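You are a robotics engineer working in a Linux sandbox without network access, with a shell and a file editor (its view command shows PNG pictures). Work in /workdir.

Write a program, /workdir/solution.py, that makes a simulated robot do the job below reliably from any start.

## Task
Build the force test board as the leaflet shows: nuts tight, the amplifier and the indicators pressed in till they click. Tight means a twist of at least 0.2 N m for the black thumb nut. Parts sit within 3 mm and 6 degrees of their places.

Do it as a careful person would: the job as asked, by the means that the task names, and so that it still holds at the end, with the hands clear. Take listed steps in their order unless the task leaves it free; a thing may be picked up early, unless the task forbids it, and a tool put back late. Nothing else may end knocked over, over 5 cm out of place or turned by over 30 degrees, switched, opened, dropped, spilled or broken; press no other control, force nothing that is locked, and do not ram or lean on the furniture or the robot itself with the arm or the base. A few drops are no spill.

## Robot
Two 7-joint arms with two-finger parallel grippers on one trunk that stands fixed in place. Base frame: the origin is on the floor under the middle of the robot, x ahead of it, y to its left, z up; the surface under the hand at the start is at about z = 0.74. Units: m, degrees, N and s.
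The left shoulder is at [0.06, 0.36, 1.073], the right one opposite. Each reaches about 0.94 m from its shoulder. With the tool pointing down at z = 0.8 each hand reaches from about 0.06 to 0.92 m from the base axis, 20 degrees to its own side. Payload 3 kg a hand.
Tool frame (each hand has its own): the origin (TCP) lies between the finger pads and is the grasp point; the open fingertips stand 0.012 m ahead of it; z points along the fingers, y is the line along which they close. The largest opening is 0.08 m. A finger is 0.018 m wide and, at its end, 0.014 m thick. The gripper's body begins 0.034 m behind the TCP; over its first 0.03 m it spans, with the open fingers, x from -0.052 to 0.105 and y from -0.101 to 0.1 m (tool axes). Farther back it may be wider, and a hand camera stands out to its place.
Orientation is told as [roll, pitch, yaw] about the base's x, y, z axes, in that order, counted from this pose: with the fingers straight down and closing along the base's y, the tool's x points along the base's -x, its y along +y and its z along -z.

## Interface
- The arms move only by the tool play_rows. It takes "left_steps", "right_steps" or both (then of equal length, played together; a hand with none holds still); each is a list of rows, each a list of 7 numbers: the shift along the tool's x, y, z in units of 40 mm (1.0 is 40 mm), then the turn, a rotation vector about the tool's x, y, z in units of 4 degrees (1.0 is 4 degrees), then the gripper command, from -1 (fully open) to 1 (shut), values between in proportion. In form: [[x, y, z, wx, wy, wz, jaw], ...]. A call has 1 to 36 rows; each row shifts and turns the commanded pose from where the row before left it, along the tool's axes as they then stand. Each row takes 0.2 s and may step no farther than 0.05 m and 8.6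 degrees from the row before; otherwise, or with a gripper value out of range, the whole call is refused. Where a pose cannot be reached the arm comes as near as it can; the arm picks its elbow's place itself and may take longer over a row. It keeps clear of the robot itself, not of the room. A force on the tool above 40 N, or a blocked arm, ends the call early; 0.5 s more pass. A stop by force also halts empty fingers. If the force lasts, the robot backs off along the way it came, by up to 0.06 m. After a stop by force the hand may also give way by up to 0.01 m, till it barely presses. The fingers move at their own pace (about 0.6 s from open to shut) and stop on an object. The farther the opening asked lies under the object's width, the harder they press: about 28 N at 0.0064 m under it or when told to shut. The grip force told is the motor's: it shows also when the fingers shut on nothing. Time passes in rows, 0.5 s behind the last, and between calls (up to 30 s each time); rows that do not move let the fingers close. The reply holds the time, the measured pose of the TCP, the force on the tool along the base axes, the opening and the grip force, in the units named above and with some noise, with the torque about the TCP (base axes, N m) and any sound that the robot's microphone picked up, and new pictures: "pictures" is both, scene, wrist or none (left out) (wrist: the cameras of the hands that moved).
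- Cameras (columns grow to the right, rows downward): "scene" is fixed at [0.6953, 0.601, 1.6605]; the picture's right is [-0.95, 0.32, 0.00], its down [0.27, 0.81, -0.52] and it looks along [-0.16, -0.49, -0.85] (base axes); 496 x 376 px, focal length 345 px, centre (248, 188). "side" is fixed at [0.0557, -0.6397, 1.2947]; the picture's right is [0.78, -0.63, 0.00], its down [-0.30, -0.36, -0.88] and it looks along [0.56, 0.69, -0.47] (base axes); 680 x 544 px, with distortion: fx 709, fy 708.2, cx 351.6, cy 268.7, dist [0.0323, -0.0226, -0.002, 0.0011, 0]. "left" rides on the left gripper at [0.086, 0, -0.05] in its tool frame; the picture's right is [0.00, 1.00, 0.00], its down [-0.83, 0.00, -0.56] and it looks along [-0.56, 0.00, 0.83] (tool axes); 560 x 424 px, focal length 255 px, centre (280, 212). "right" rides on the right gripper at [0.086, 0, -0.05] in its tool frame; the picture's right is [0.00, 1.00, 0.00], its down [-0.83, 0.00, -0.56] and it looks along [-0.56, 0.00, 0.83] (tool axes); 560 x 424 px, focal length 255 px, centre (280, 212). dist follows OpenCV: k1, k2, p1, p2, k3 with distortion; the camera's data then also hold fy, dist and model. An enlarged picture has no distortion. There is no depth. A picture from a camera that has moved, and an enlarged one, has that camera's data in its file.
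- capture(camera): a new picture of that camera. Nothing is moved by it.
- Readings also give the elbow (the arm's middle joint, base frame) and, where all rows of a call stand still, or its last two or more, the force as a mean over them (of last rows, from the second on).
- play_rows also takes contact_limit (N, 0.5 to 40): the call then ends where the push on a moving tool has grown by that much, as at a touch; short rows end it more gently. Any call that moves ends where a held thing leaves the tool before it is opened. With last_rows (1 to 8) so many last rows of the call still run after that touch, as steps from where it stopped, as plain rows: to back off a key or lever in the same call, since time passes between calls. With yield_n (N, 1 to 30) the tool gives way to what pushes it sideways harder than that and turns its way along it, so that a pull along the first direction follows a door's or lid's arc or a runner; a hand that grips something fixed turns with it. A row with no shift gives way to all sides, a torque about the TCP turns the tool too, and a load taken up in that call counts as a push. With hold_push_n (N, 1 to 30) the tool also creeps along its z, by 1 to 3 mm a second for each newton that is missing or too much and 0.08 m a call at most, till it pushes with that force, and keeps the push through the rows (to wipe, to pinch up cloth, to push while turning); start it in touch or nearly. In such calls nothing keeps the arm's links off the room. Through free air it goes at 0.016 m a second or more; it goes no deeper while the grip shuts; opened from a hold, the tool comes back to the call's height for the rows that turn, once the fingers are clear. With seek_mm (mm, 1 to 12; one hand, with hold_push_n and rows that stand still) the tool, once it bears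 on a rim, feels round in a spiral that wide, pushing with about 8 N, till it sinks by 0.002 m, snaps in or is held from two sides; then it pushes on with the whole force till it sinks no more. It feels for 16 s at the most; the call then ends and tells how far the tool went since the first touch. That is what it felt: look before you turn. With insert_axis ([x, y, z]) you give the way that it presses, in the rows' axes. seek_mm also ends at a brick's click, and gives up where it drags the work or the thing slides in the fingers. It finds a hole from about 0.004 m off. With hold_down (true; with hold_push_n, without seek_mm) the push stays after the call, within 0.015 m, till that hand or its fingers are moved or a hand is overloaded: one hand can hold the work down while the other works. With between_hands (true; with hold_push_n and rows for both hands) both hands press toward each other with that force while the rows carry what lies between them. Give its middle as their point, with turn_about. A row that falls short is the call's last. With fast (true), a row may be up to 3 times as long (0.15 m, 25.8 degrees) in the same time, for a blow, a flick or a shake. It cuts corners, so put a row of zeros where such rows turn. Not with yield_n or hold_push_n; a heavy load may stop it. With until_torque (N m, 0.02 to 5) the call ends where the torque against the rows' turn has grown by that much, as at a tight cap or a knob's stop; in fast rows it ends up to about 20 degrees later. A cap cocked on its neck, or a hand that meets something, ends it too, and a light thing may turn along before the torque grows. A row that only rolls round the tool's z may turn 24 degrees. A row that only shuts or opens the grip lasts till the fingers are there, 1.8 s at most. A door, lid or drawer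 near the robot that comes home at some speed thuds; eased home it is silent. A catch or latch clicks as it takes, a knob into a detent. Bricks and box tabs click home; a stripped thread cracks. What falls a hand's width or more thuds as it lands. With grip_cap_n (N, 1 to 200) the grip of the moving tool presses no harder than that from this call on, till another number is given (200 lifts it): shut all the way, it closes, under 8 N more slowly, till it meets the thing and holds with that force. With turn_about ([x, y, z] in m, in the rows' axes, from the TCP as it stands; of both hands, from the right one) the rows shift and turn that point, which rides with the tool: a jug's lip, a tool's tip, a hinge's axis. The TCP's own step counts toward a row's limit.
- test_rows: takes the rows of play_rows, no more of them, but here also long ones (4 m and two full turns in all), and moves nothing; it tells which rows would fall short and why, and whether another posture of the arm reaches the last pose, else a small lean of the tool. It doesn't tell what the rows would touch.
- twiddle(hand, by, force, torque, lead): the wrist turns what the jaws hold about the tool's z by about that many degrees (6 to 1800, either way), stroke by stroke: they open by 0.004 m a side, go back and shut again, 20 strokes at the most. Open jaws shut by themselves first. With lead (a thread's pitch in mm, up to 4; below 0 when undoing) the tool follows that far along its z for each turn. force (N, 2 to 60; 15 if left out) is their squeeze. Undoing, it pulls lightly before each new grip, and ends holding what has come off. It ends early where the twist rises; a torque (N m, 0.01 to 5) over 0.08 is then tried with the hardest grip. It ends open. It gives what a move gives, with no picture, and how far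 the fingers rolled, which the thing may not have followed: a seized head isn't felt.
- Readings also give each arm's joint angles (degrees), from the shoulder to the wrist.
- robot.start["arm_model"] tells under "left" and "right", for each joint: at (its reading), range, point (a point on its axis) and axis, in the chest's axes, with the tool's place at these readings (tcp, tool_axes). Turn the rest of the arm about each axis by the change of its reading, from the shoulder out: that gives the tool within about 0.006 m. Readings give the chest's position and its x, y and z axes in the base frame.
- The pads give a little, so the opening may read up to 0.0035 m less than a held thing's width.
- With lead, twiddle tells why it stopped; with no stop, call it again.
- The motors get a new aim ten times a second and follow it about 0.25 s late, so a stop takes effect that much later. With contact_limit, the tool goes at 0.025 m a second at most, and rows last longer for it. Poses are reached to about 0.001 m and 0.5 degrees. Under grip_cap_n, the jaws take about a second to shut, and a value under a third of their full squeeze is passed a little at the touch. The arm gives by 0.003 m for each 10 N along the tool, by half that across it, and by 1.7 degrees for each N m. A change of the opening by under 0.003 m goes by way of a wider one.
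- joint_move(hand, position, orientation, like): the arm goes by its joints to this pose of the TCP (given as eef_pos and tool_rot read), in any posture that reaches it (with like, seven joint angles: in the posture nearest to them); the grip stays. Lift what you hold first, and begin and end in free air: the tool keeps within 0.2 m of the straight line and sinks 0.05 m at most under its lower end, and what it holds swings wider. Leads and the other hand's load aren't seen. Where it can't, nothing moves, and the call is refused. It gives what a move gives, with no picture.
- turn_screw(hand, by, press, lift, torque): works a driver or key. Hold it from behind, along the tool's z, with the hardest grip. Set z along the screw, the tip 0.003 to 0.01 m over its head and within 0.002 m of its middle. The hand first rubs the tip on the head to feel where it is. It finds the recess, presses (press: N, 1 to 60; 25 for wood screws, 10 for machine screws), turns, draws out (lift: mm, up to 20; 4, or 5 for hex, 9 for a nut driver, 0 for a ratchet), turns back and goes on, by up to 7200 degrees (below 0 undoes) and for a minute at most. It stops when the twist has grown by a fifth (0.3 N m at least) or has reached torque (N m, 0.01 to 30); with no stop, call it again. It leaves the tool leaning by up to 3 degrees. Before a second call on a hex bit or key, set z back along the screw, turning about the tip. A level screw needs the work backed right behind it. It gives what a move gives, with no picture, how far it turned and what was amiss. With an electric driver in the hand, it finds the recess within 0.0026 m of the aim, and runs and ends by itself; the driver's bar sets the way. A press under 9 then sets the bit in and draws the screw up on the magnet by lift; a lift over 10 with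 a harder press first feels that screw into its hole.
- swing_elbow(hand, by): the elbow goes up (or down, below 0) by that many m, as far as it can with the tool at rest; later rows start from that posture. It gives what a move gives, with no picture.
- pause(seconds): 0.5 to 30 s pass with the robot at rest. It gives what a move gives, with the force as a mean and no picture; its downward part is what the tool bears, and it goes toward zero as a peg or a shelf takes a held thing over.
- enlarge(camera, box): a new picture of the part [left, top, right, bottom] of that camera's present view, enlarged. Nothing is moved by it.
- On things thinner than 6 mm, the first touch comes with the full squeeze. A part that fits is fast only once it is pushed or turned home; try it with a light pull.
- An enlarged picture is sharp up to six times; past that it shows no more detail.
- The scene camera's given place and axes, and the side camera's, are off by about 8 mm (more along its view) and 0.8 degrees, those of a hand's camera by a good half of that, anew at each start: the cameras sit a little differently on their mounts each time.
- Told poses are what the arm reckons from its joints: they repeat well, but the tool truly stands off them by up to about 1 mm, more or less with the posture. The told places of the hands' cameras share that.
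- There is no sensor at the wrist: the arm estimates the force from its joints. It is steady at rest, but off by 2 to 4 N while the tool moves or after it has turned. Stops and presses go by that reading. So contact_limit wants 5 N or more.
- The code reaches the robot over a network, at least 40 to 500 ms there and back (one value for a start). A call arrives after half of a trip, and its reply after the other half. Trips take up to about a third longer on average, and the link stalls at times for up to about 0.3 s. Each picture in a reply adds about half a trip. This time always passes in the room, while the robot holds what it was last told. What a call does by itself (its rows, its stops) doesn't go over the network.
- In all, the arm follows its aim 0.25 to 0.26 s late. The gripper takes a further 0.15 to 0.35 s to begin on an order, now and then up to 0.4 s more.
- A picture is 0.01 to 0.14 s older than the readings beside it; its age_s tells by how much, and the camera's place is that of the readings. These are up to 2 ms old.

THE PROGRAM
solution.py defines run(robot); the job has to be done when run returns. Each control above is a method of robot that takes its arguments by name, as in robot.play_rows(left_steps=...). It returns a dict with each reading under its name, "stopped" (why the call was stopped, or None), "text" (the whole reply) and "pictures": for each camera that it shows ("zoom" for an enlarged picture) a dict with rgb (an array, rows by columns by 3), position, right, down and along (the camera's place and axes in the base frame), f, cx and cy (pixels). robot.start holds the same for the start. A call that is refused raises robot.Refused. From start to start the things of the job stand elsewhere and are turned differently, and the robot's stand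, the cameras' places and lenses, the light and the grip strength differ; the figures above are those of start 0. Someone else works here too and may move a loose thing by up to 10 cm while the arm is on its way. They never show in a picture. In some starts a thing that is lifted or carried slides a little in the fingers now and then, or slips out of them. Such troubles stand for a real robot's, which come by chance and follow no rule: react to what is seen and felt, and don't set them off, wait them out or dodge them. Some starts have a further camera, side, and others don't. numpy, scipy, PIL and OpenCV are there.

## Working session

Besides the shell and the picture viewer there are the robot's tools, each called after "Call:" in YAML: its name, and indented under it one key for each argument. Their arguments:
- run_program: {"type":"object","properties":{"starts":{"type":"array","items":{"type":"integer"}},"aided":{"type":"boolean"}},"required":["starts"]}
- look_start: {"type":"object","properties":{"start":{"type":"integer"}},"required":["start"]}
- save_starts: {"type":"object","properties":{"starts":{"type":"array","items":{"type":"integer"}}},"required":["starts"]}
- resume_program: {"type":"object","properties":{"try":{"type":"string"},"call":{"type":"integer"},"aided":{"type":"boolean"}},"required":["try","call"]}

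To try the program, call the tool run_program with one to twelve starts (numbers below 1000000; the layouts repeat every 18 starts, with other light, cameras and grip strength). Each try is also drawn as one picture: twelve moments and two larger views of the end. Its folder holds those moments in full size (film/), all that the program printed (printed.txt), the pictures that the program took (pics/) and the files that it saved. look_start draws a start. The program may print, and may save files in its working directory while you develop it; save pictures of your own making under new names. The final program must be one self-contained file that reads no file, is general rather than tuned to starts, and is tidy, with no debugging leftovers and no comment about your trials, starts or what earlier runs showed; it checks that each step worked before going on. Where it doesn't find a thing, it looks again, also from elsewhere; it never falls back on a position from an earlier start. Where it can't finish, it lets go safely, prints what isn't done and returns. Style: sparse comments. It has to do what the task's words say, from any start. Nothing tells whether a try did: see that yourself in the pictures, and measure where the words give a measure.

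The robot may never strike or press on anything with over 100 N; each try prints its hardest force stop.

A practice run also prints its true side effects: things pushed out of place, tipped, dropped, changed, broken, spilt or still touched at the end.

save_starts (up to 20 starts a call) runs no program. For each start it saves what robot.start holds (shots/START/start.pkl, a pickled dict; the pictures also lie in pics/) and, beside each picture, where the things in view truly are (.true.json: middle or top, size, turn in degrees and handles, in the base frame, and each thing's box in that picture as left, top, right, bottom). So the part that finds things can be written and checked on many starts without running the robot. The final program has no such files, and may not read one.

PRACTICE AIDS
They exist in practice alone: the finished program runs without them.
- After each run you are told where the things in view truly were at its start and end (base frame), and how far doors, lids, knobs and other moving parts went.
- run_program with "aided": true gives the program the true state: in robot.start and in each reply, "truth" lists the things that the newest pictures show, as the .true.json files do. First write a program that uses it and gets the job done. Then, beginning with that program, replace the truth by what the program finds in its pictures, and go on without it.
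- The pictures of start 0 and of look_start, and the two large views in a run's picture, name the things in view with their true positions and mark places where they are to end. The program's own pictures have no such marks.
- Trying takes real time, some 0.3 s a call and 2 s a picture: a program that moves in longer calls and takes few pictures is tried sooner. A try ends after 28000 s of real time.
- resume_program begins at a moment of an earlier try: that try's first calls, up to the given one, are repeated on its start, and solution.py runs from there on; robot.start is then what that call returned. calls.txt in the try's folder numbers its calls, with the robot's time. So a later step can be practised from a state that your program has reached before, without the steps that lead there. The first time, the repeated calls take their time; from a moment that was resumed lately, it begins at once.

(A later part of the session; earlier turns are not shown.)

```bash
cd /workdir && cat src/e_*.py src/f_*.py
```

```text
# ---------------------------------------------------------------- finding the parts

LEAFLET_PRINT = np.array([(0, -215, 12), (0, 215, 12), (0, 215, 345), (0, -215, 345)]) * MM
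OPEN_FINGERS = finger_points(0.08, 0.08)
PIN_POINTS = np.array([(x, y, z) for x, y in PINS for z in (-7, -9, -11)]) * MM
LEAST_TINT = {"red": 0.25, "green": 0.25, "brass": 0.15, "blue": 0.02, "black": 0.4}


def colour_cast(views, corners):
    """A camera's gains for red, green and blue, from the darkest view of a white face."""
    white = min((np.median(view.rgb[outline(view, corners)], 0) for view in views), key=max)
    return white / white.mean()


def tint_mask(view, tint, strict=False):
    r, g, b = cv2.split(np.log(np.float32(cv2.GaussianBlur(view.rgb, (0, 0), 0.8) / view.cast) + 12))
    red, blue = r - g, b - (r + g) / 2
    if tint == "black":
        light = (r + g + b) / 3
        dark = (light < np.percentile(light[::4, ::4], 75) - (0.9 if strict else 0.35)) & (np.hypot(red, blue) < 0.3)
        if strict:
            dark &= cv2.morphologyEx(light, cv2.MORPH_BLACKHAT, np.ones((51, 51), np.uint8)) > 0.3
        return dark
    return {"red": red > 0.5, "green": (red < -0.27) & (blue < 0.16),
            "brass": (blue < -0.43) & (np.abs(red - 0.17) < 0.25),
            "blue": blue > 0.33, "any": np.hypot(red, blue) > 0.27}[tint]


def outline(view, *clouds, grow=0):
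    """The pixels that these convex clouds of points cover."""
    mask = np.zeros(view.rgb.shape[:2], np.uint8)
    for points in clouds:
        pixels = np.clip(view.project(points), -5000, 5000)
        cv2.fillConvexPoly(mask, cv2.convexHull(np.int32(np.rint(pixels))), 1)
    return cv2.dilate(mask, np.ones((2 * grow + 1,) * 2, np.uint8)) > 0


def own_fingers(view):
    return outline(view, *np.split(view.tool.map(OPEN_FINGERS), 2), grow=4)


def large_patches(mask):
    _, labels, stats, _ = cv2.connectedComponentsWithStats(np.uint8(mask))
    return mask & (stats[:, cv2.CC_STAT_AREA] > 2600)[labels]


def shows(view, mask, points):
    """Whether the points fall on the picture, and on the mask."""
    pixels = np.rint(view.project(points))
    inside = view.inside(pixels)
    u, v = np.moveaxis(np.where(inside[..., None], pixels, 0).astype(np.int32), -1, 0)
    return inside, inside & mask[v, u]


def find_leaflet(views, tray):
    """The middle of the foot of the leaflet, which leans behind the tray."""
    guesses = [tray @ at(x, y, TABLE_LEVEL, turn(UP, yaw) @ LEAFLET_LEAN)
               for x in range(195, 260, 8) for y in range(-110, 111, 10) for yaw in range(-6, 7, 4)]
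    best = fit(LEAFLET_SHAPE, views, guesses, stiffness((30, 30, 0.5), (0.3, 0.3, 5)), fine=1.0)[0]
    if best.score < 0.5:
        raise Trouble("the leaflet doesn't show")
    return Pose(best.pose.p, best.pose.R @ LEAFLET_LEAN.T)


def tall_things(views, tray):
    """Columns round the large coloured things beside the tray, carved out by all the views."""
    solids = []
    masks = [(large_patches(tint_mask(view, "any")), own_fingers(view)) for view in views]
    for sign in (-1, 1):
        grid = np.mgrid[-250:250:5, 400:590:5, 40:270:10].transpose(1, 2, 3, 0) * vec(1, sign, 1)
        points = tray.map(grid * MM)
        votes, free = np.zeros(grid.shape[:3], int), np.zeros(grid.shape[:3], bool)
        for view, (coloured, hidden) in zip(views, masks):
            closed = ndimage.binary_closing(np.pad(coloured, 4, "edge"), iterations=3)[4:-4, 4:-4]
            seen, taken = shows(view, closed, points)
            votes += taken
            free |= seen & ~taken & ~shows(view, hidden, points)[1]
        tops = (grid[..., 2] * ((votes > 1) & ~free)).max(2)
        solids += [tray.map(slab(*grid[i, j, 0, :2], 3, 3, tops[i, j] + 10)) for i, j in zip(*np.nonzero(tops))]
    return solids


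def sightings(view, tint, ground, leaflet):
    """Places where the view shows a patch of that tint, with the patches' sizes."""
    mask = tint_mask(view, tint, strict=True) & ~own_fingers(view)
    mask &= ~outline(view, leaflet.map(LEAFLET_PRINT @ LEAFLET_LEAN.T))
    if tint == "black":
        share = cv2.GaussianBlur(np.float32(mask), (0, 0), 5)
        mask = (share > 0.5) & (share > cv2.dilate(share, np.ones((15, 15), np.uint8)) - 0.08)
    else:
        mask &= ~large_patches(mask)
    _, _, stats, centres = cv2.connectedComponentsWithStats(np.uint8(mask))
    for area, centre in zip(stats[1:, cv2.CC_STAT_AREA], centres[1:]):
        ray = view.rays(centre)
        place = ground.first_hit(view.eye.p, ray, 8 * MM)
        if area >= 10 and view.inside(centre, 6) and ground.holds(place):
            yield place + (tint == "blue") * 12 * MM * square_to(ray, UP), np.sqrt(area) / view.scale(place)


def guesses(kind, pose):
    if kind is PANEL:
        return jostled(pose, 4, 2, 40)
    tilts = [rotation(way * np.radians(tilt)) for tilt in range(0, 91 if kind.flips else 181, 30)
             for way in spokes(max(1, round(11 * np.sin(np.radians(tilt)))))]
    if kind.round:
        return [Pose(pose.p + 0.45 * kind.radius * way, R) for R in tilts for way in (*spokes(5), 0 * UP)]
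    return [Pose(pose.p, R @ turn(UP, yaw)) for R in tilts for yaw in range(0, 180, 22)]


def jostled(pose, shift, spin, count):
    """The pose and some others round it, about that many mm and degrees off."""
    steps = np.random.default_rng(0).normal(size=(count, 2, 3))
    return [pose] + [Pose(pose.p + shift * MM * a, rotation(np.radians(spin) * b) @ pose.R) for a, b in steps]


def squared(kind, pose):
    """The same pose of a round part with its y axis level."""
    return pose @ at(0, 0, 0, turn(UP, heading(pose.R[2]))) if kind.round else pose


def levelled(pose):
    """The nearest pose with one of the axes upright."""
    k = np.argmax(np.abs(pose.R[2]))
    return Pose(pose.p, rotation(swing(pose.R[:, k] * np.sign(pose.R[2, k]), UP)) @ pose.R)


def has_tint(kind, views, pose):
    masks = ((tint_mask(view, kind.tint), outline(view, pose.map(kind.shape.points))) for view in views)
    return kind is PANEL or any((tinted & covered).sum() > LEAST_TINT[kind.tint] * covered.sum()
                                for tinted, covered in masks)


def turned_over(views, pose):
    """The amplifier's pose with its box turned over if its pins show on the other face, else None."""
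    def evidence(pose):
        return sum(int(shows(view, tint_mask(view, tint), pose.map(PIN_POINTS))[1].sum()) * sign
                   for view in views if (view.eye.p - pose.p) @ pose.axis < 0
                   for tint, sign in (("brass", 2), ("green", -1)))

    twin = pose @ at(0, 0, 7.5, turn(EY, 180))
    return twin if evidence(twin) > evidence(pose) + 2 else None


def recognise(kind, views, near, ground):
    """The likeliest pose of such a part lying near that one; its score is 0 if the tint is wrong."""
    def rating(found):
        points = found.pose.map(kind.shape.points)
        heights = ground.above(points) / MM
        if np.median(heights) < -1 or ground.above(points, 2).min() > 20 * MM:
            return 0.0
        return found.score - 0.025 * np.clip(abs(heights.min()) - 2, 0, 6)

    fits = fit(kind.shape, views, guesses(kind, near), stiffness(30, 90), fine=0.45)
    again = [pose for found in fits[::2] for pose in jostled(found.pose, 1.2, 10, 6)]
    best = max(fits + fit(kind.shape, views, again, stiffness(30, 90), reach=2.5, fine=0.45), key=rating)
    pose = kind is AMPLIFIER and turned_over(views, best.pose) or squared(kind, best.pose)
    if angle_apart(levelled(pose).R, pose.R) < 12:
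        level = fit(kind.shape, views, [levelled(pose)], stiffness(3, (0.01, 0.01, 5)), reach=2, fine=0.45)[0]
        if level.score > best.score - 0.15:
            resting = ground.rest(kind.shape, level.pose)
            pose = resting if norm(resting.p - level.pose.p) < 4 * MM else level.pose
    return Part(kind, pose, rating(best) * has_tint(kind, views, pose))


def held_pose(kind, view, expected):
    """The pose of a held part: as expected, slid down, or shifted and tipped; None if it doesn't show."""
    across = view.tool.R[:, 1]
    down = square_to(-UP, across)
    aside = np.cross(across, down)
    frame = np.column_stack([aside, across, down])
    pitches = [0] if kind.shape is LAMP_SHAPE else range(-36, 37, 12)
    slid = [expected.shifted(d * MM * down) for d in range(-4, 17, 2)]
    tipped = [Pose(pose.p + d * MM * aside, turn(across, pitch) @ pose.R)
              for pose in slid[::2] for d in range(-12, 13, 4) for pitch in pitches]
    best = fit(kind.shape, [view], [expected], stiffness((0.7, 0.5, 1.5), (1, 2, 1), frame), reach=2)[0]
    for poses, leeway, good in ((slid, (0.7, 0.5, 2), 0.62), (tipped, (3, 0.5, 3), 0.5)):
        if best.score < good:
            other = fit(kind.shape, [view], poses, stiffness(leeway, (1, 2 + len(pitches), 1), frame), reach=2.5)[0]
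            best = other if other.score > best.score + 0.1 else best
    return best.pose if best.score > 0.3 else None


def find_parts(views, ground, leaflet):
    """All that may be a loose part in these wide views, the likeliest first."""
    hidden, parts = [own_fingers(view) for view in views], []
    for tint in LEAST_TINT:
        seen = [found for view in views for found in sightings(view, tint, ground, leaflet)]
        while seen:
            near = [norm(place - seen[0][0]) < 16 * MM for place, _ in seen]
            place, size = (np.median(column, 0) for column in zip(*itertools.compress(seen, near)))
            seen = [found for found, taken in zip(seen, near) if not taken]
            good = [view for view, mask in zip(views, hidden) if np.subtract(*np.int8(shows(view, mask, place)))]
            good = sorted(good, key=lambda view: -view.scale(place))[:4]
            kinds = [kind for kind in SMALL_KINDS
                     if kind.tint == tint and (tint != "green" or kind.round == (size < 24 * MM))]
            parts += [recognise(kind, good, Pose(place, np.eye(3)), ground) for kind in kinds if good]
    return distinct(part for part in parts if part.score > 0.25)


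def distinct(parts):
    kept = []
    for part in sorted(parts, key=lambda part: -part.score):
        if all(norm(part.pose.p - other.pose.p) > 1.2 * min(part.kind.radius, other.kind.radius) for other in kept):
            kept.append(part)
    return kept


# ---------------------------------------------------------------- planning

FINGER_GAP = 9 * MM
Grasps = namedtuple("Grasps", "poses widths costs")
Move = namedtuple("Move", "arm hold width source targets rough")


def tabled(rows):
    poses, widths, costs = zip(*rows)
    return Grasps(Pose.stack(poses), np.array(widths), np.array(costs))


@lru_cache
def grasps(kind):
    """The tool's poses in the part's frame at which the pads get a fair hold, on its band or from end to end."""
    low, high = kind.band
    line = np.linspace(low - high, high - low, 40)[:, None] / 2 * UP
    slants = [37, 41, 45, 49, 53, 127, 131, 135, 139, 143]
    pitches = {wrap(sign * pitch) for pitch in (0, 10, 20, 30, 60, 75, 90, 105, 120, 150, 165, 180, *slants)
               for sign in (-1, 1) if pitch <= 90 or not kind.flips and kind is not PANEL}
    rows = []
    for (yaw, width), pitch in itertools.product(kind.widths.items(), sorted(pitches)):
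        R = tool_axes(yaw, pitch)
        for x, z in itertools.product(range(-8, 9, 2) if abs(pitch) in slants else (-4, 0, 4), np.arange(3, 17, 1.5)):
            local = line @ R + vec(x, 0, z)
            bite = (high - low) * np.mean((np.abs(local[:, 0]) < 8) & (np.abs(local[:, 2] - 3.2) < 8))
            if bite > 3:
                cost = 0.4 * (min(high - low, 10) - min(bite, 10)) + 0.1 * abs(x) + 0.02 * abs(z - 6) + width / 50
                rows.append((Pose(((low + high) / 2 * UP - R @ vec(x, 0, z)) * MM, R), width * MM, cost))
    if kind.round:
        reach = 8.5 if kind.shape is LAMP_SHAPE else kind.widths[0] / 2 + 5
        for x, z, roll in itertools.product((-4, 0, 4), np.arange(reach, 3, -1.5), (-90, 90)):
            R = turn(EX, roll)
            rows.append((Pose(-R @ vec(x, 0, z) * MM, R), np.ptp(kind.shape.points[:, 2]),
                         1.5 + 0.1 * abs(x) + 0.1 * z))
    return tabled(rows)


def rough_grasps(part):
    """Holds across any outline of the part as it lies; it may turn as the fingers shut."""
    rows = []
    for yaw, pitch, roll in itertools.product(range(0, 360, 10), range(-54, 55, 6), (-20, 0, 20)):
        R = part.pose.R.T @ tool_axes(yaw, pitch) @ turn(EX, roll)
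        across = part.kind.shape.points @ R[:, 1]
        width = 3 * MM * np.ceil(np.ptp(across) / (3 * MM) - 0.3)
        for x, z in itertools.product((-5, 0, 5), (5, 10)) if width < 0.07 else ():
            centre = R @ vec(-x * MM, (across.max() + across.min()) / 2, -z * MM)
            rows.append((Pose(centre, R), width, 0.15 * (abs(x) + z) + 0.08 * width / MM))
    return tabled(rows)


def edge_grasps():
    """Holds across the panel that may be off its middle and askew."""
    choices = itertools.product(range(-60, 61, 15), range(-8, 9, 2), (-90, 90), np.arange(6, 13.1, 0.5))
    return tabled((at(0, y, 0, turn(EY, roll) @ tool_axes(yaw)) @ at(0, 0, -z), PANEL.widths[yaw] * MM,
                   abs(y) / 50 + abs(roll) / 3 + z) for y, roll, yaw, z in choices if z + abs(roll) / 2 <= 13)


def alike(kind, poses):
    """All the poses in which such a part looks as in these."""
    both = Pose.stack(poses).take(np.s_[:, None]) @ kind.likenesses
    return Pose(both.p.reshape(-1, 3), both.R.reshape(-1, 3, 3))


def awkwardness(arms, terrain, poses, options):
    """For each arm, each of the part's poses and each grasp, what speaks against having the hand there."""
    tools = poses.take(np.s_[:, None]) @ options.poses
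    costs = np.full((len(arms), *tools.p.shape[:2]), np.inf)
    for width in set(options.widths):
        chosen = (options.widths == width) & (tools.axis[..., 2] < -0.5) & (np.abs(tools.R[..., 2, 1]) < 0.55)
        strains = np.array([arm.strain(tools.take(chosen), terrain) for arm in arms])
        reached = np.isfinite(strains).any(0)
        chosen[chosen] = reached
        fingers = finger_points(width, width + FINGER_GAP)
        costs[:, chosen] = strains[:, reached] + terrain.crowding(tools.take(chosen), fingers)
    return costs + 2.5 * (1 + tools.axis[..., 2]) + 0.5 * tools.R[..., 2, 1] ** 2


def free_spots(terrain, tray):
    """Free ground on the table and on the tray, as near the robot's middle as may be."""
    spots = []
    for x, level, ys in ((-160, TABLE_LEVEL, range(-330, 331, 30)),
                         (-50, TRAY_LEVEL, (*range(-350, -170, 15), *range(180, 360, 15)))):
        free = [spot for spot in tray.map([vec(x, y, level) * MM for y in ys]) if terrain.above(spot, 35) > -MM]
        spots += sorted(free, key=lambda spot: abs(spot[1]))[:1]
    return spots


def resting_places(kind, terrain, tray):
    """Poses in which a part can be laid down on the way, upright or on its side."""
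    return [terrain.rest(kind.shape, Pose(spot, turn(UP, yaw) @ turn(EY, tilt)))
            for spot, tilt, yaw in itertools.product(free_spots(terrain, tray), (0, 90), range(0, 360, 30))
            if (not kind.flips and kind is not PANEL if tilt else yaw == 0 or not kind.round)]


def plan_shift(arms, terrain, tray, part, shaves):
    """A way to take the part to free ground anyhow, or None; the margins may be shaved so many times for it."""
    if part.kind is PANEL:
        options, rest = edge_grasps(), tray @ PANEL_REST
        targets = [Pose(rest.p, turn(UP, yaw) @ rest.R) for yaw in (0, 180) if norm(part.pose.p - rest.p) > 0.02]
    else:
        options = rough_grasps(part)
        targets = [terrain.rest(part.kind.shape, Pose(spot, turn(UP, yaw) @ part.pose.R))
                   for spot in free_spots(terrain, tray)[:1] for yaw in (0, 90, 180, 270)]
    for _ in range(1 + shaves if targets else 0):
        total = awkwardness(arms, terrain, Pose.stack([part.pose]), options)[:, 0] + options.costs
        for a, g in zip(*np.unravel_index(np.argsort(total, None)[:200], total.shape)):
            hold = options.poses.take(g)
            if np.isfinite(total[a, g] + arms[a].strain(Pose.stack(targets) @ hold, terrain).min()):
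                return Move(arms[a], hold, options.widths[g], part.pose, targets, True)
        terrain = terrain.shaved()
    return None


def has_room(arms, terrain, kind, goals):
    return np.isfinite(awkwardness(arms, terrain, alike(kind, goals), grasps(kind))).any()


def plan_move(arms, terrain, tray, part, goals):
    """The best way to bring the part to one of the goals, or else to a resting place on the way, or None."""
    kind, options = part.kind, grasps(part.kind)
    sources = alike(kind, [part.pose])
    picks = awkwardness(arms, terrain, sources, options)
    picks += np.array([0.5 * arm.parked + 0.15 * arm.travel_time(sources.take(np.s_[:, None]) @ options.poses)
                       for arm in arms])
    start = picks.min(1) + options.costs
    finish = awkwardness(arms, terrain, alike(kind, goals), options).min(1)
    total, targets = start + finish, goals
    if total.min() > 12 and np.isfinite(start.min() + finish.min()):
        places = resting_places(kind, terrain, tray)
        drops = [[place, terrain.rest(kind.shape, place @ at(0, 0, 0, turn(EY, 10)))][:1 + (place.axis[2] < 0.5)]
                 for place in places]
        ups = [awkwardness(arms, terrain, alike(kind, [place]), options).min(1) + options.costs + 4 for place in places]
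        downs = [awkwardness(arms, terrain, alike(kind, poses), options).min(1) for poses in drops]
        onward = [(up + finish).min() for up in ups]
        onward = [min(direct, *((up + down).min() + rest for down, rest in zip(downs, onward)))
                  for up, direct in zip(ups, onward)]
        for poses, down, rest in zip(drops, downs, onward):
            if (start + down).min() + rest < total.min():
                total, targets = start + down + rest, poses
    if not np.isfinite(total.min()):
        return None
    a, g = np.unravel_index(total.argmin(), total.shape)
    source = sources.take(picks[a, :, g].argmin())
    return Move(arms[a], options.poses.take(g), options.widths[g], source, targets, False)


def plan_release(move, terrain, kind, targets, most):
    """The held part's best pose on a target, the lift (at best up to most) that the hand needs, and which target."""
    parts = Pose.stack(targets) if move.rough else alike(kind, targets)
    tools, fingers = parts @ move.hold, finger_points(move.width, move.width + FINGER_GAP)
    costs, lifts = np.full(len(tools.p), np.inf), np.zeros(len(tools.p))
    for lift in np.arange(most + 6 * MM, -1e-6, -MM):
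        crowding = (terrain.crowding(tools.shifted(lift * UP), fingers)
                    + 2 * lift / most + 1.5 * max(lift - most, 0) / MM)
        lifts[crowding < costs + 0.3] = lift
        costs = np.minimum(costs, crowding)
    costs += (move.arm.strain(tools, terrain, limit=1.2) + 0.3 * move.arm.travel_time(tools)
              + 2.5 * (1 + tools.axis[:, 2]))
    best = np.argmin(costs)
    if not np.isfinite(costs[best]):
        raise Trouble(f"no room to let go of the {kind.name} as it is held")
    return parts.take(best), lifts[best], best * len(targets) // len(costs)


def plan_way(arm, terrain, goal, points, hub):
    """Corners of the shortest free way to the goal for the tool with these points; it may swerve toward the hub."""
    def corners(pose, z):
        raised = pose.at_height(max(z, pose.p[2]))
        return [[raised], [raised, raised.shifted(0.08 * unit((hub - pose.p) * vec(1, 1, 0)))]]

    low = min(arm.aim.p[2], goal.p[2])
    ways = [(z + 0.05 * len(out + back), out + back[::-1]) for z in np.arange(low, max(low, 1.1) + 0.01, 0.02)
            for out in corners(arm.aim, z) for back in corners(goal, z)]
    free = []
    for _, way in sorted(ways, key=lambda entry: entry[0]):
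        poses = Pose.stack([pose for a, b in zip(way, way[1:]) for pose in arm.between(a, b, 0.015, 6)])
        close, wide = terrain.gaps(poses, np.vstack([points, BODY_POINTS]), 7, 18)
        ends = np.minimum(norm((poses.p - arm.aim.p)[:, :2]), norm((poses.p - goal.p)[:, :2])) < 0.04
        if (close > 10 * MM).all() and ((wide > 15 * MM) | ends).all():
            if np.isfinite(arm.strain(poses, terrain)).all():
                return way + [goal]
            free.append(way)
    if not free:
        raise Trouble("no free way for the hand")
    return free[0] + [goal]


def viewpoints(arm, terrain, points, distance, count, turned=False):
    """Tool poses that show the points from several sides; turned ones also differ in how the hand is turned."""
    centre = points.mean(0)
    axes = np.array([tool_axes(yaw, pitch) for yaw in range(0, 360, 15) for pitch in range(-20, 41, 10)])
    spots = np.array(list(itertools.product(np.linspace(-0.7, 0.7, 7), (-0.5, -0.2, 0.08), [1])))
    rays = (unit(spots) @ CAMERA.R.T @ axes.swapaxes(1, 2)).reshape(-1, 3)
    R, off_axis = np.repeat(axes, len(spots), 0), np.tile(norm(np.abs(spots[:, :2]) - (0.3, 0.15)), len(axes))
    for away in (distance, 1.25 * distance, 1.5 * distance):
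        tools = Pose(centre - away * rays - R @ CAMERA.p, R)
        local = (tools @ CAMERA).inverse().map(points)
        pixels = PICTURE_SIZE / 2 + arm.focal * local[..., :2] / local[..., 2:]
        sight = centre - np.linspace(0.035, away, 20)[:, None] * rays[:, None]
        cost = arm.strain(tools, terrain) + 2 * off_axis ** 2 + ((angle(rays, -UP) - 33) / 18) ** 2
        good = np.flatnonzero(np.isfinite(cost) & ((pixels > 15) & (pixels < (545, 282))).all((1, 2))
                              & (terrain.above(sight, 7).min(1) > 0) & (tools.p[:, 2] < 1.08))
        good = good[terrain.airy(tools.take(good), OPEN_FINGERS)]
        if len(good) and angle(rays[good], rays[good].mean(0)).max() > 20:
            break
    if not len(good):
        raise Trouble("no place to look from")
    tools, rays, cost = tools.take(good), rays[good], cost[good]
    chosen = [np.argmin(cost + 0.4 * arm.travel_time(tools))]
    while len(chosen) < count:
        apart = np.min([angle(rays, rays[k]) for k in chosen], 0)
        twist = np.min([angle_apart(tools.R, tools.R[k]) + angle(tools.axis, tools.axis[k]) for k in chosen], 0)
        chosen.append(np.argmin(cost + 0.3 * np.maximum(40 - apart, 0)
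                                + (-0.05 if turned else 0.06) * np.minimum(twist, 110)))
    return [tools.take(k) for k in chosen]
```

```bash
cd /workdir && sed -n 1,300p src/g_*.py
```

```text
# ---------------------------------------------------------------- the job

STEPS = (AMPLIFIER,), (DAMPER,), (CELL,), (SPACER,), (PANEL,), (NUT,), (GREEN_LAMP, RED_LAMP)
SNAPPING = AMPLIFIER, GREEN_LAMP, RED_LAMP
PANEL_TOP = 0.77
NUT_OPENING = NUT.widths[0] * MM + FINGER_GAP
SINK_PER_STROKE = 1.25 * MM * STROKE / 360
PANEL_CORNERS = slab(0, 0, 28, 120, 4)


class Job:
    def __init__(self, robot):
        self.robot = robot
        self.faults = Trouble, robot.Refused
        self.arms = [Arm(robot, "left"), Arm(robot, "right")]
        self.loose, self.fitted, self.misses, self.visits = [], [], [], []
        self.rounds = self.pops_seen_to = 0
        self.tray = self.board = self.bare = self.room = self.leaflet = self.focus = None

    # -- what is known

    def free_seats(self, kind):
        return [k for k in range(len(kind.seats)) if (kind, k) not in self.fitted]

    def built(self):
        return ([self.board.map(solid) for solid in BASE_SOLIDS]
                + [(self.board @ kind.seats[k]).map(kind.shape.points) for kind, k in self.fitted])

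    def ground(self):
        return self.bare.plus(self.built())

    def likely(self):
        """Of each tint as many loose parts as are still to be fitted, and any others that showed clearly."""
        groups = {kind.tint: tinted_like(kind) for kind in (*SMALL_KINDS, PANEL)}.values()
        return [part for kinds in groups for rank, part in enumerate(self.candidates(kinds))
                if part.score > 0.7 or rank < sum(len(self.free_seats(kind)) for kind in kinds)]

    def terrain(self, without=None):
        return self.room.plus(self.built() + [part.points for part in self.likely() if part is not without])

    @property
    def clicked(self):
        return any(arm.clicked for arm in self.arms)

    @property
    def pops(self):
        return sum(arm.pops for arm in self.arms)

    def trust(self, part):
        misses = sum(kind is part.kind and norm(place - part.pose.p) < 15 * MM for kind, place in self.misses)
        return part.score - 0.2 * misses

    def visits_to(self, part):
        return sum(norm(place - part.pose.p) < 15 * MM for place in self.visits)

    def candidates(self, kinds):
        return sorted((part for part in self.loose if part.kind in kinds and self.trust(part) > 0.25),
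                      key=self.trust, reverse=True)

    def forget(self, part):
        self.loose = [other for other in self.loose if other is not part]

    def is_built_in(self, part):
        reach = 0.6 * min(part.kind.radius, 0.02)
        return (any(norm(part.pose.p - self.board.map(kind.seats[k].p)) < reach for kind, k in self.fitted)
                or self.lies_on_board(part) and np.median(self.ground().above(part.points)) < -MM)

    def lies_on_board(self, part):
        return bool(np.all(np.abs(self.board.inverse().map(part.pose.p)[:2]) < vec(42, 127) * MM))

    def seat_under(self, part):
        """The free seat that the part already stands on, if any."""
        for k in self.free_seats(part.kind):
            off = (self.board @ part.kind.seats[k]).inverse() @ part.pose
            askew = angle_apart(off.R, part.kind.likenesses.R).min()
            if norm(off.p[:2]) < 3 * MM and off.p[2] < part.kind.touch and askew < 20:
                return k
        return None

    # -- getting about

    def go(self, arm, goal, terrain, load=np.zeros((0, 3))):
        """Takes the tool to the goal through free air; load holds the points of what it carries."""
        openings = sorted((arm.width, arm.width if arm.holding else 0.04 * (1 - arm.jaw)))
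        points = np.vstack([finger_points(*openings), load])
        way = plan_way(arm, terrain, goal, points, self.tray.p - 0.05 * EX)
        arm.parked = False
        if not arm.move(*way):
            raise Trouble("the hand was stopped on its way")
        if not arm.is_near(goal) and arm.is_near(goal, 5):
            arm.move(goal, contact_limit=8)
        if not arm.is_near(goal):
            arm.balks.append(goal)
            arm.unwind()
            raise Trouble("the hand didn't get there")

    def park(self, arm, terrain):
        if not arm.parked:
            arm.set_opening(0.08 if arm.pose.p[2] > 0.95 else arm.width)
            self.go(arm, arm.rest, terrain)
            arm.parked = True

    def travel(self, arm, goal, terrain, **options):
        self.park(self.arms[arm is self.arms[0]], terrain)
        self.go(arm, goal, terrain, **options)

    def arm_for(self, place):
        return max(self.arms, key=lambda arm: arm.sign * place[1] - 0.1 * arm.parked)

    def views_of(self, arm, points, distance, count, margin=None, turned=False):
        """Pictures of the points from several sides; enlarged ones if a margin is given."""
        terrain, views = self.terrain(), []
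        poses = viewpoints(arm, terrain, points, distance, count, turned)
        while poses:
            pose = poses.pop(int(np.argmin(arm.travel_time(Pose.stack(poses)))))
            if margin is None:
                self.open_wide(arm, terrain)
            try:
                self.travel(arm, pose, terrain)
            except Trouble:
                continue
            views.append(arm.look() if margin is None else arm.zoom(points, margin))
        if len(views) < 2:
            raise Trouble("too few places to look from")
        return views

    def open_wide(self, arm, terrain):
        if arm.jaw > -1:
            lift = max(0.0, 20 * MM - terrain.above(arm.aim.map(OPEN_FINGERS), 7).min())
            arm.move(arm.aim.shifted(min(lift, 0.08) * UP))
            arm.grip(0.08)

    # -- looking round

    def locate_panel(self):
        for arm in self.arms:
            panel = find_panel(arm.view(self.robot.start["pictures"][arm.side]), PANEL_TOP)
            if panel:
                return panel
        for x, y, arm in itertools.product((0.55, 0.45, 0.65), (0.25, 0.05), self.arms):
            other = self.arms[arm is self.arms[0]]
            other.move(other.rest)
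            arm.move(Pose(vec(x, arm.sign * y, 1.05), TOOL_DOWN))
            panel = find_panel(arm.look(), PANEL_TOP)
            if panel:
                return panel
        raise Trouble("the panel isn't in sight")

    def lay_out(self, tray, *solids):
        self.tray = self.board = tray
        self.bare = Terrain.table(tray).plus(tray.map(solid) for solid in TRAY_SOLIDS)
        self.room = self.bare.plus([tray.map(solid) for solid in FENCE_SOLIDS] + list(solids))

    def true_camera(self, arm, panel):
        for distance in (0.27, 0.3, 0.25):
            views = self.views_of(arm, panel.map(PANEL_CORNERS), distance, 5, 12 * MM, turned=True)
            try:
                arm.mount, panel = calibrate(views, panel, arm.look())
                arm.cast = colour_cast(views, panel.map(PANEL_CORNERS))
                return panel
            except Trouble:
                panel = find_panel(arm.look(), panel.p[2] + 4 * MM) or panel
        raise Trouble(f"the {arm.side} camera can't be trued")

    def sweep(self, arm, forward=0.0):
        """Wide pictures of this arm's half of the table."""
        terrain, views = self.terrain(), []
        self.open_wide(arm, terrain)
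        for x, y in ((0.02, 0.09), (0.02, 0.28), (0.02, 0.47), (-0.13, 0.47), (-0.13, 0.28), (-0.13, 0.09)):
            pose = Pose(self.tray.p + vec(x + forward, arm.sign * y, 0.29), TOOL_DOWN)
            line = [pose.shifted(t * (arm.shoulder + 0.45 * EX - pose.p) * vec(1, 1, 0)) for t in np.linspace(0, 1, 30)]
            try:
                self.travel(arm, next((pose for pose in line if arm.strain(pose, terrain) < 0.7), pose), terrain)
            except Trouble:
                continue
            views.append(arm.look())
        return views

    def survey(self):
        panel = self.locate_panel()
        tray = Pose(panel.p - PANEL_REST.p, np.eye(3))
        self.lay_out(tray, *(tray.map(slab(0, y, 450, 100, 230)) for y in (-520, 520)),
                     *(solid for y in (-100, 100) for solid in leaflet_solids(tray @ at(195, y, TABLE_LEVEL))))
        views = []
        for arm in self.arms:
            panel = self.true_camera(arm, panel)
            views += self.sweep(arm)
        near = [view for view in views if abs(view.tool.p[1] - tray.p[1]) < 0.35]
        tray = tray.at_height(panel.p[2] - PANEL_REST.p[2])
        base = fit(BASE_SHAPE, near, [tray.shifted(way * r * MM) for way in spokes(8) for r in (1, 6)],
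                   stiffness((20, 20, 0.3), (0.02, 0.02, 3)), fine=0.8)[0]
        if base.score < 0.4:
            raise Trouble("the board's base isn't beside the panel")
        self.leaflet = find_leaflet(near, base.pose)
        self.lay_out(base.pose, *leaflet_solids(self.leaflet), *tall_things(views, base.pose))
        self.loose = [Part(PANEL, panel, 1.0)]
        self.take_stock(views)

    def take_stock(self, views):
        panels = [part.points for part in self.loose if part.kind is PANEL]
        found = find_parts(views, self.ground().plus(panels), self.leaflet)
        known = self.loose + [part for part in found if not self.is_built_in(part)]
        self.loose = [part for tint in (*LEAST_TINT, PANEL.tint)
                      for part in distinct(part for part in known if part.kind.tint == tint)]
        if self.free_seats(PANEL) and not panels:
            poses = (find_panel(view, self.tray.p[2] + top * MM) for view in views for top in (10, 40, -10))
            self.loose += [Part(PANEL, pose, 1.0) for pose in itertools.islice(filter(None, poses), 1)]

    def look_round(self, place):
        ring = vec(*place[:2], self.tray.p[2]) + 0.09 * spokes(8)
        self.take_stock(self.views_of(self.arm_for(place), ring, 0.28, 3))

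    def look_everywhere(self):
        self.rounds += 1
        forward = (0.0, -0.07, 0.05)[self.rounds % 3]
        self.misses = self.misses[len(self.misses) // 2:]
        self.take_stock([view for arm in sorted(self.arms, key=lambda arm: arm.parked)
                         for view in self.sweep(arm, forward)])
        with suppress(Trouble):
            self.look_round(self.board.p + 0.07 * spokes(4)[self.rounds % 4])

    def inspect(self, part):
        """What lies there and how, from close by."""
        if part.kind is PANEL:
            sight = part.pose.map(PANEL_CORNERS), 0.26, 2, 10 * MM
        else:
            sight = part.pose.p[None], 0.19, 2 + (self.trust(part) < 0.5), part.kind.radius + 12 * MM
        self.focus = part.pose.p
        self.misses.append((part.kind, part.pose.p))
        views, ground = self.views_of(self.arm_for(part.pose.p), *sight), self.ground()
        found = max((recognise(kind, views, part.pose, ground) for kind in tinted_like(part.kind)),
                    key=lambda part: part.score)
        self.forget(part)
        if found.score < 0.5 or self.is_built_in(found):
            if part.score < 0.5:
                self.focus = None
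            raise Trouble(f"the {part.kind.name} isn't where it was seen")
        self.misses = [(kind, place) for kind, place in self.misses if norm(place - found.pose.p) > 15 * MM]
        self.loose = [other for other in self.loose if len(distinct([other, found])) > 1] + [found]
        return found

    def sight_board(self, arm, views, *in_the_way):
        shape, seat = (BASE_SHAPE, at(0, 0, 0)) if self.free_seats(PANEL) else (PANEL_SHAPE, PANEL.seats[0])
        expected = self.board @ seat
        tries = [expected.shifted(2 * MM * way) for way in (0 * UP, *spokes(8))]
        covers = (AMPLIFIER,) if self.free_seats(PANEL) else (NUT, GREEN_LAMP, RED_LAMP)
        covers = [(self.board @ kind.seats[k]).map(kind.shape.points) for kind, k in self.fitted if kind in covers]
        for view in views:
            fingers = np.split(view.tool.map(finger_points(arm.width, arm.width)), 2)
            view.hidden = outline(view, *covers, *fingers, *in_the_way, grow=3)
        fits = fit(shape, views, tries, stiffness((2, 2, 0.5), (0.05, 0.05, 0.3)), reach=2.5)
        best = max(fits, key=lambda found: found.support - 1.5 * norm(found.pose.p - expected.p) / MM)
        for view in views:
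            view.hidden[:] = False
        if best.score > 0.45:
            self.board = best.pose @ seat.inverse()

    # -- picking and placing

    def pick(self, move, kind, terrain):
        arm, source = move.arm, move.source
        way = square_to(UP, (source @ move.hold).R[:, 1])
        arm.set_opening(move.width + FINGER_GAP)
        self.travel(arm, (source @ move.hold).shifted(0.04 * way), terrain)
        view = arm.zoom(source.p, min(kind.radius, 0.06) + 8 * MM)
        spin = 0.01 if kind.round and abs(source.R[2, 2]) > 0.9 else 2
        seen = fit(kind.shape, [view], [source.shifted(3 * MM * v) for v in (0 * UP, *spokes(6))],
                   stiffness((5, 5, 0.2), (0.3, 0.3, spin)), reach=3)[0]
        if seen.score < 0.4 * terrain.in_sight(view.eye.p, source.map(kind.shape.points[::5])) ** 2:
            raise Trouble(f"the {kind.name} has moved")
        grasp = (seen.pose if seen.score > 0.4 else source) @ move.hold
        arm.move(grasp.shifted(0.04 * way))
        free = arm.move(grasp, contact_limit=8)
        if free or (arm.pose.p - grasp.p) @ way < 2.5 * MM:
            if not free:
                arm.move(arm.aim.shifted(1.5 * MM * way))
            arm.grip(0)
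            if arm.holding and (move.rough or abs(arm.width + MM - move.width) < 3 * MM):
                arm.move(grasp.shifted(0.04 * way), step=0.012)
                if not arm.holding:
                    raise Trouble(f"the {kind.name} has slipped out")
                return
            arm.grip(max(move.width, arm.width) + FINGER_GAP)
        arm.move(grasp.shifted(0.04 * way))
        arm.balks.append(grasp)
        raise Trouble(f"the fingers didn't get the {kind.name}")

    def carry(self, move, kind, terrain, pose):
        self.travel(move.arm, pose @ move.hold, terrain, load=move.hold.inverse().map(kind.shape.points[::3]))
        if not move.arm.holding:
            raise Trouble(f"the {kind.name} has slipped out")

    def let_go(self, arm):
        arm.grip(arm.width + FINGER_GAP)
        arm.move(arm.aim.shifted(0.035 * UP), step=0.015)

    def lay_down(self, move, kind, terrain, targets):
        target, lift, index = plan_release(move, terrain, kind, targets, 6 * MM)
```

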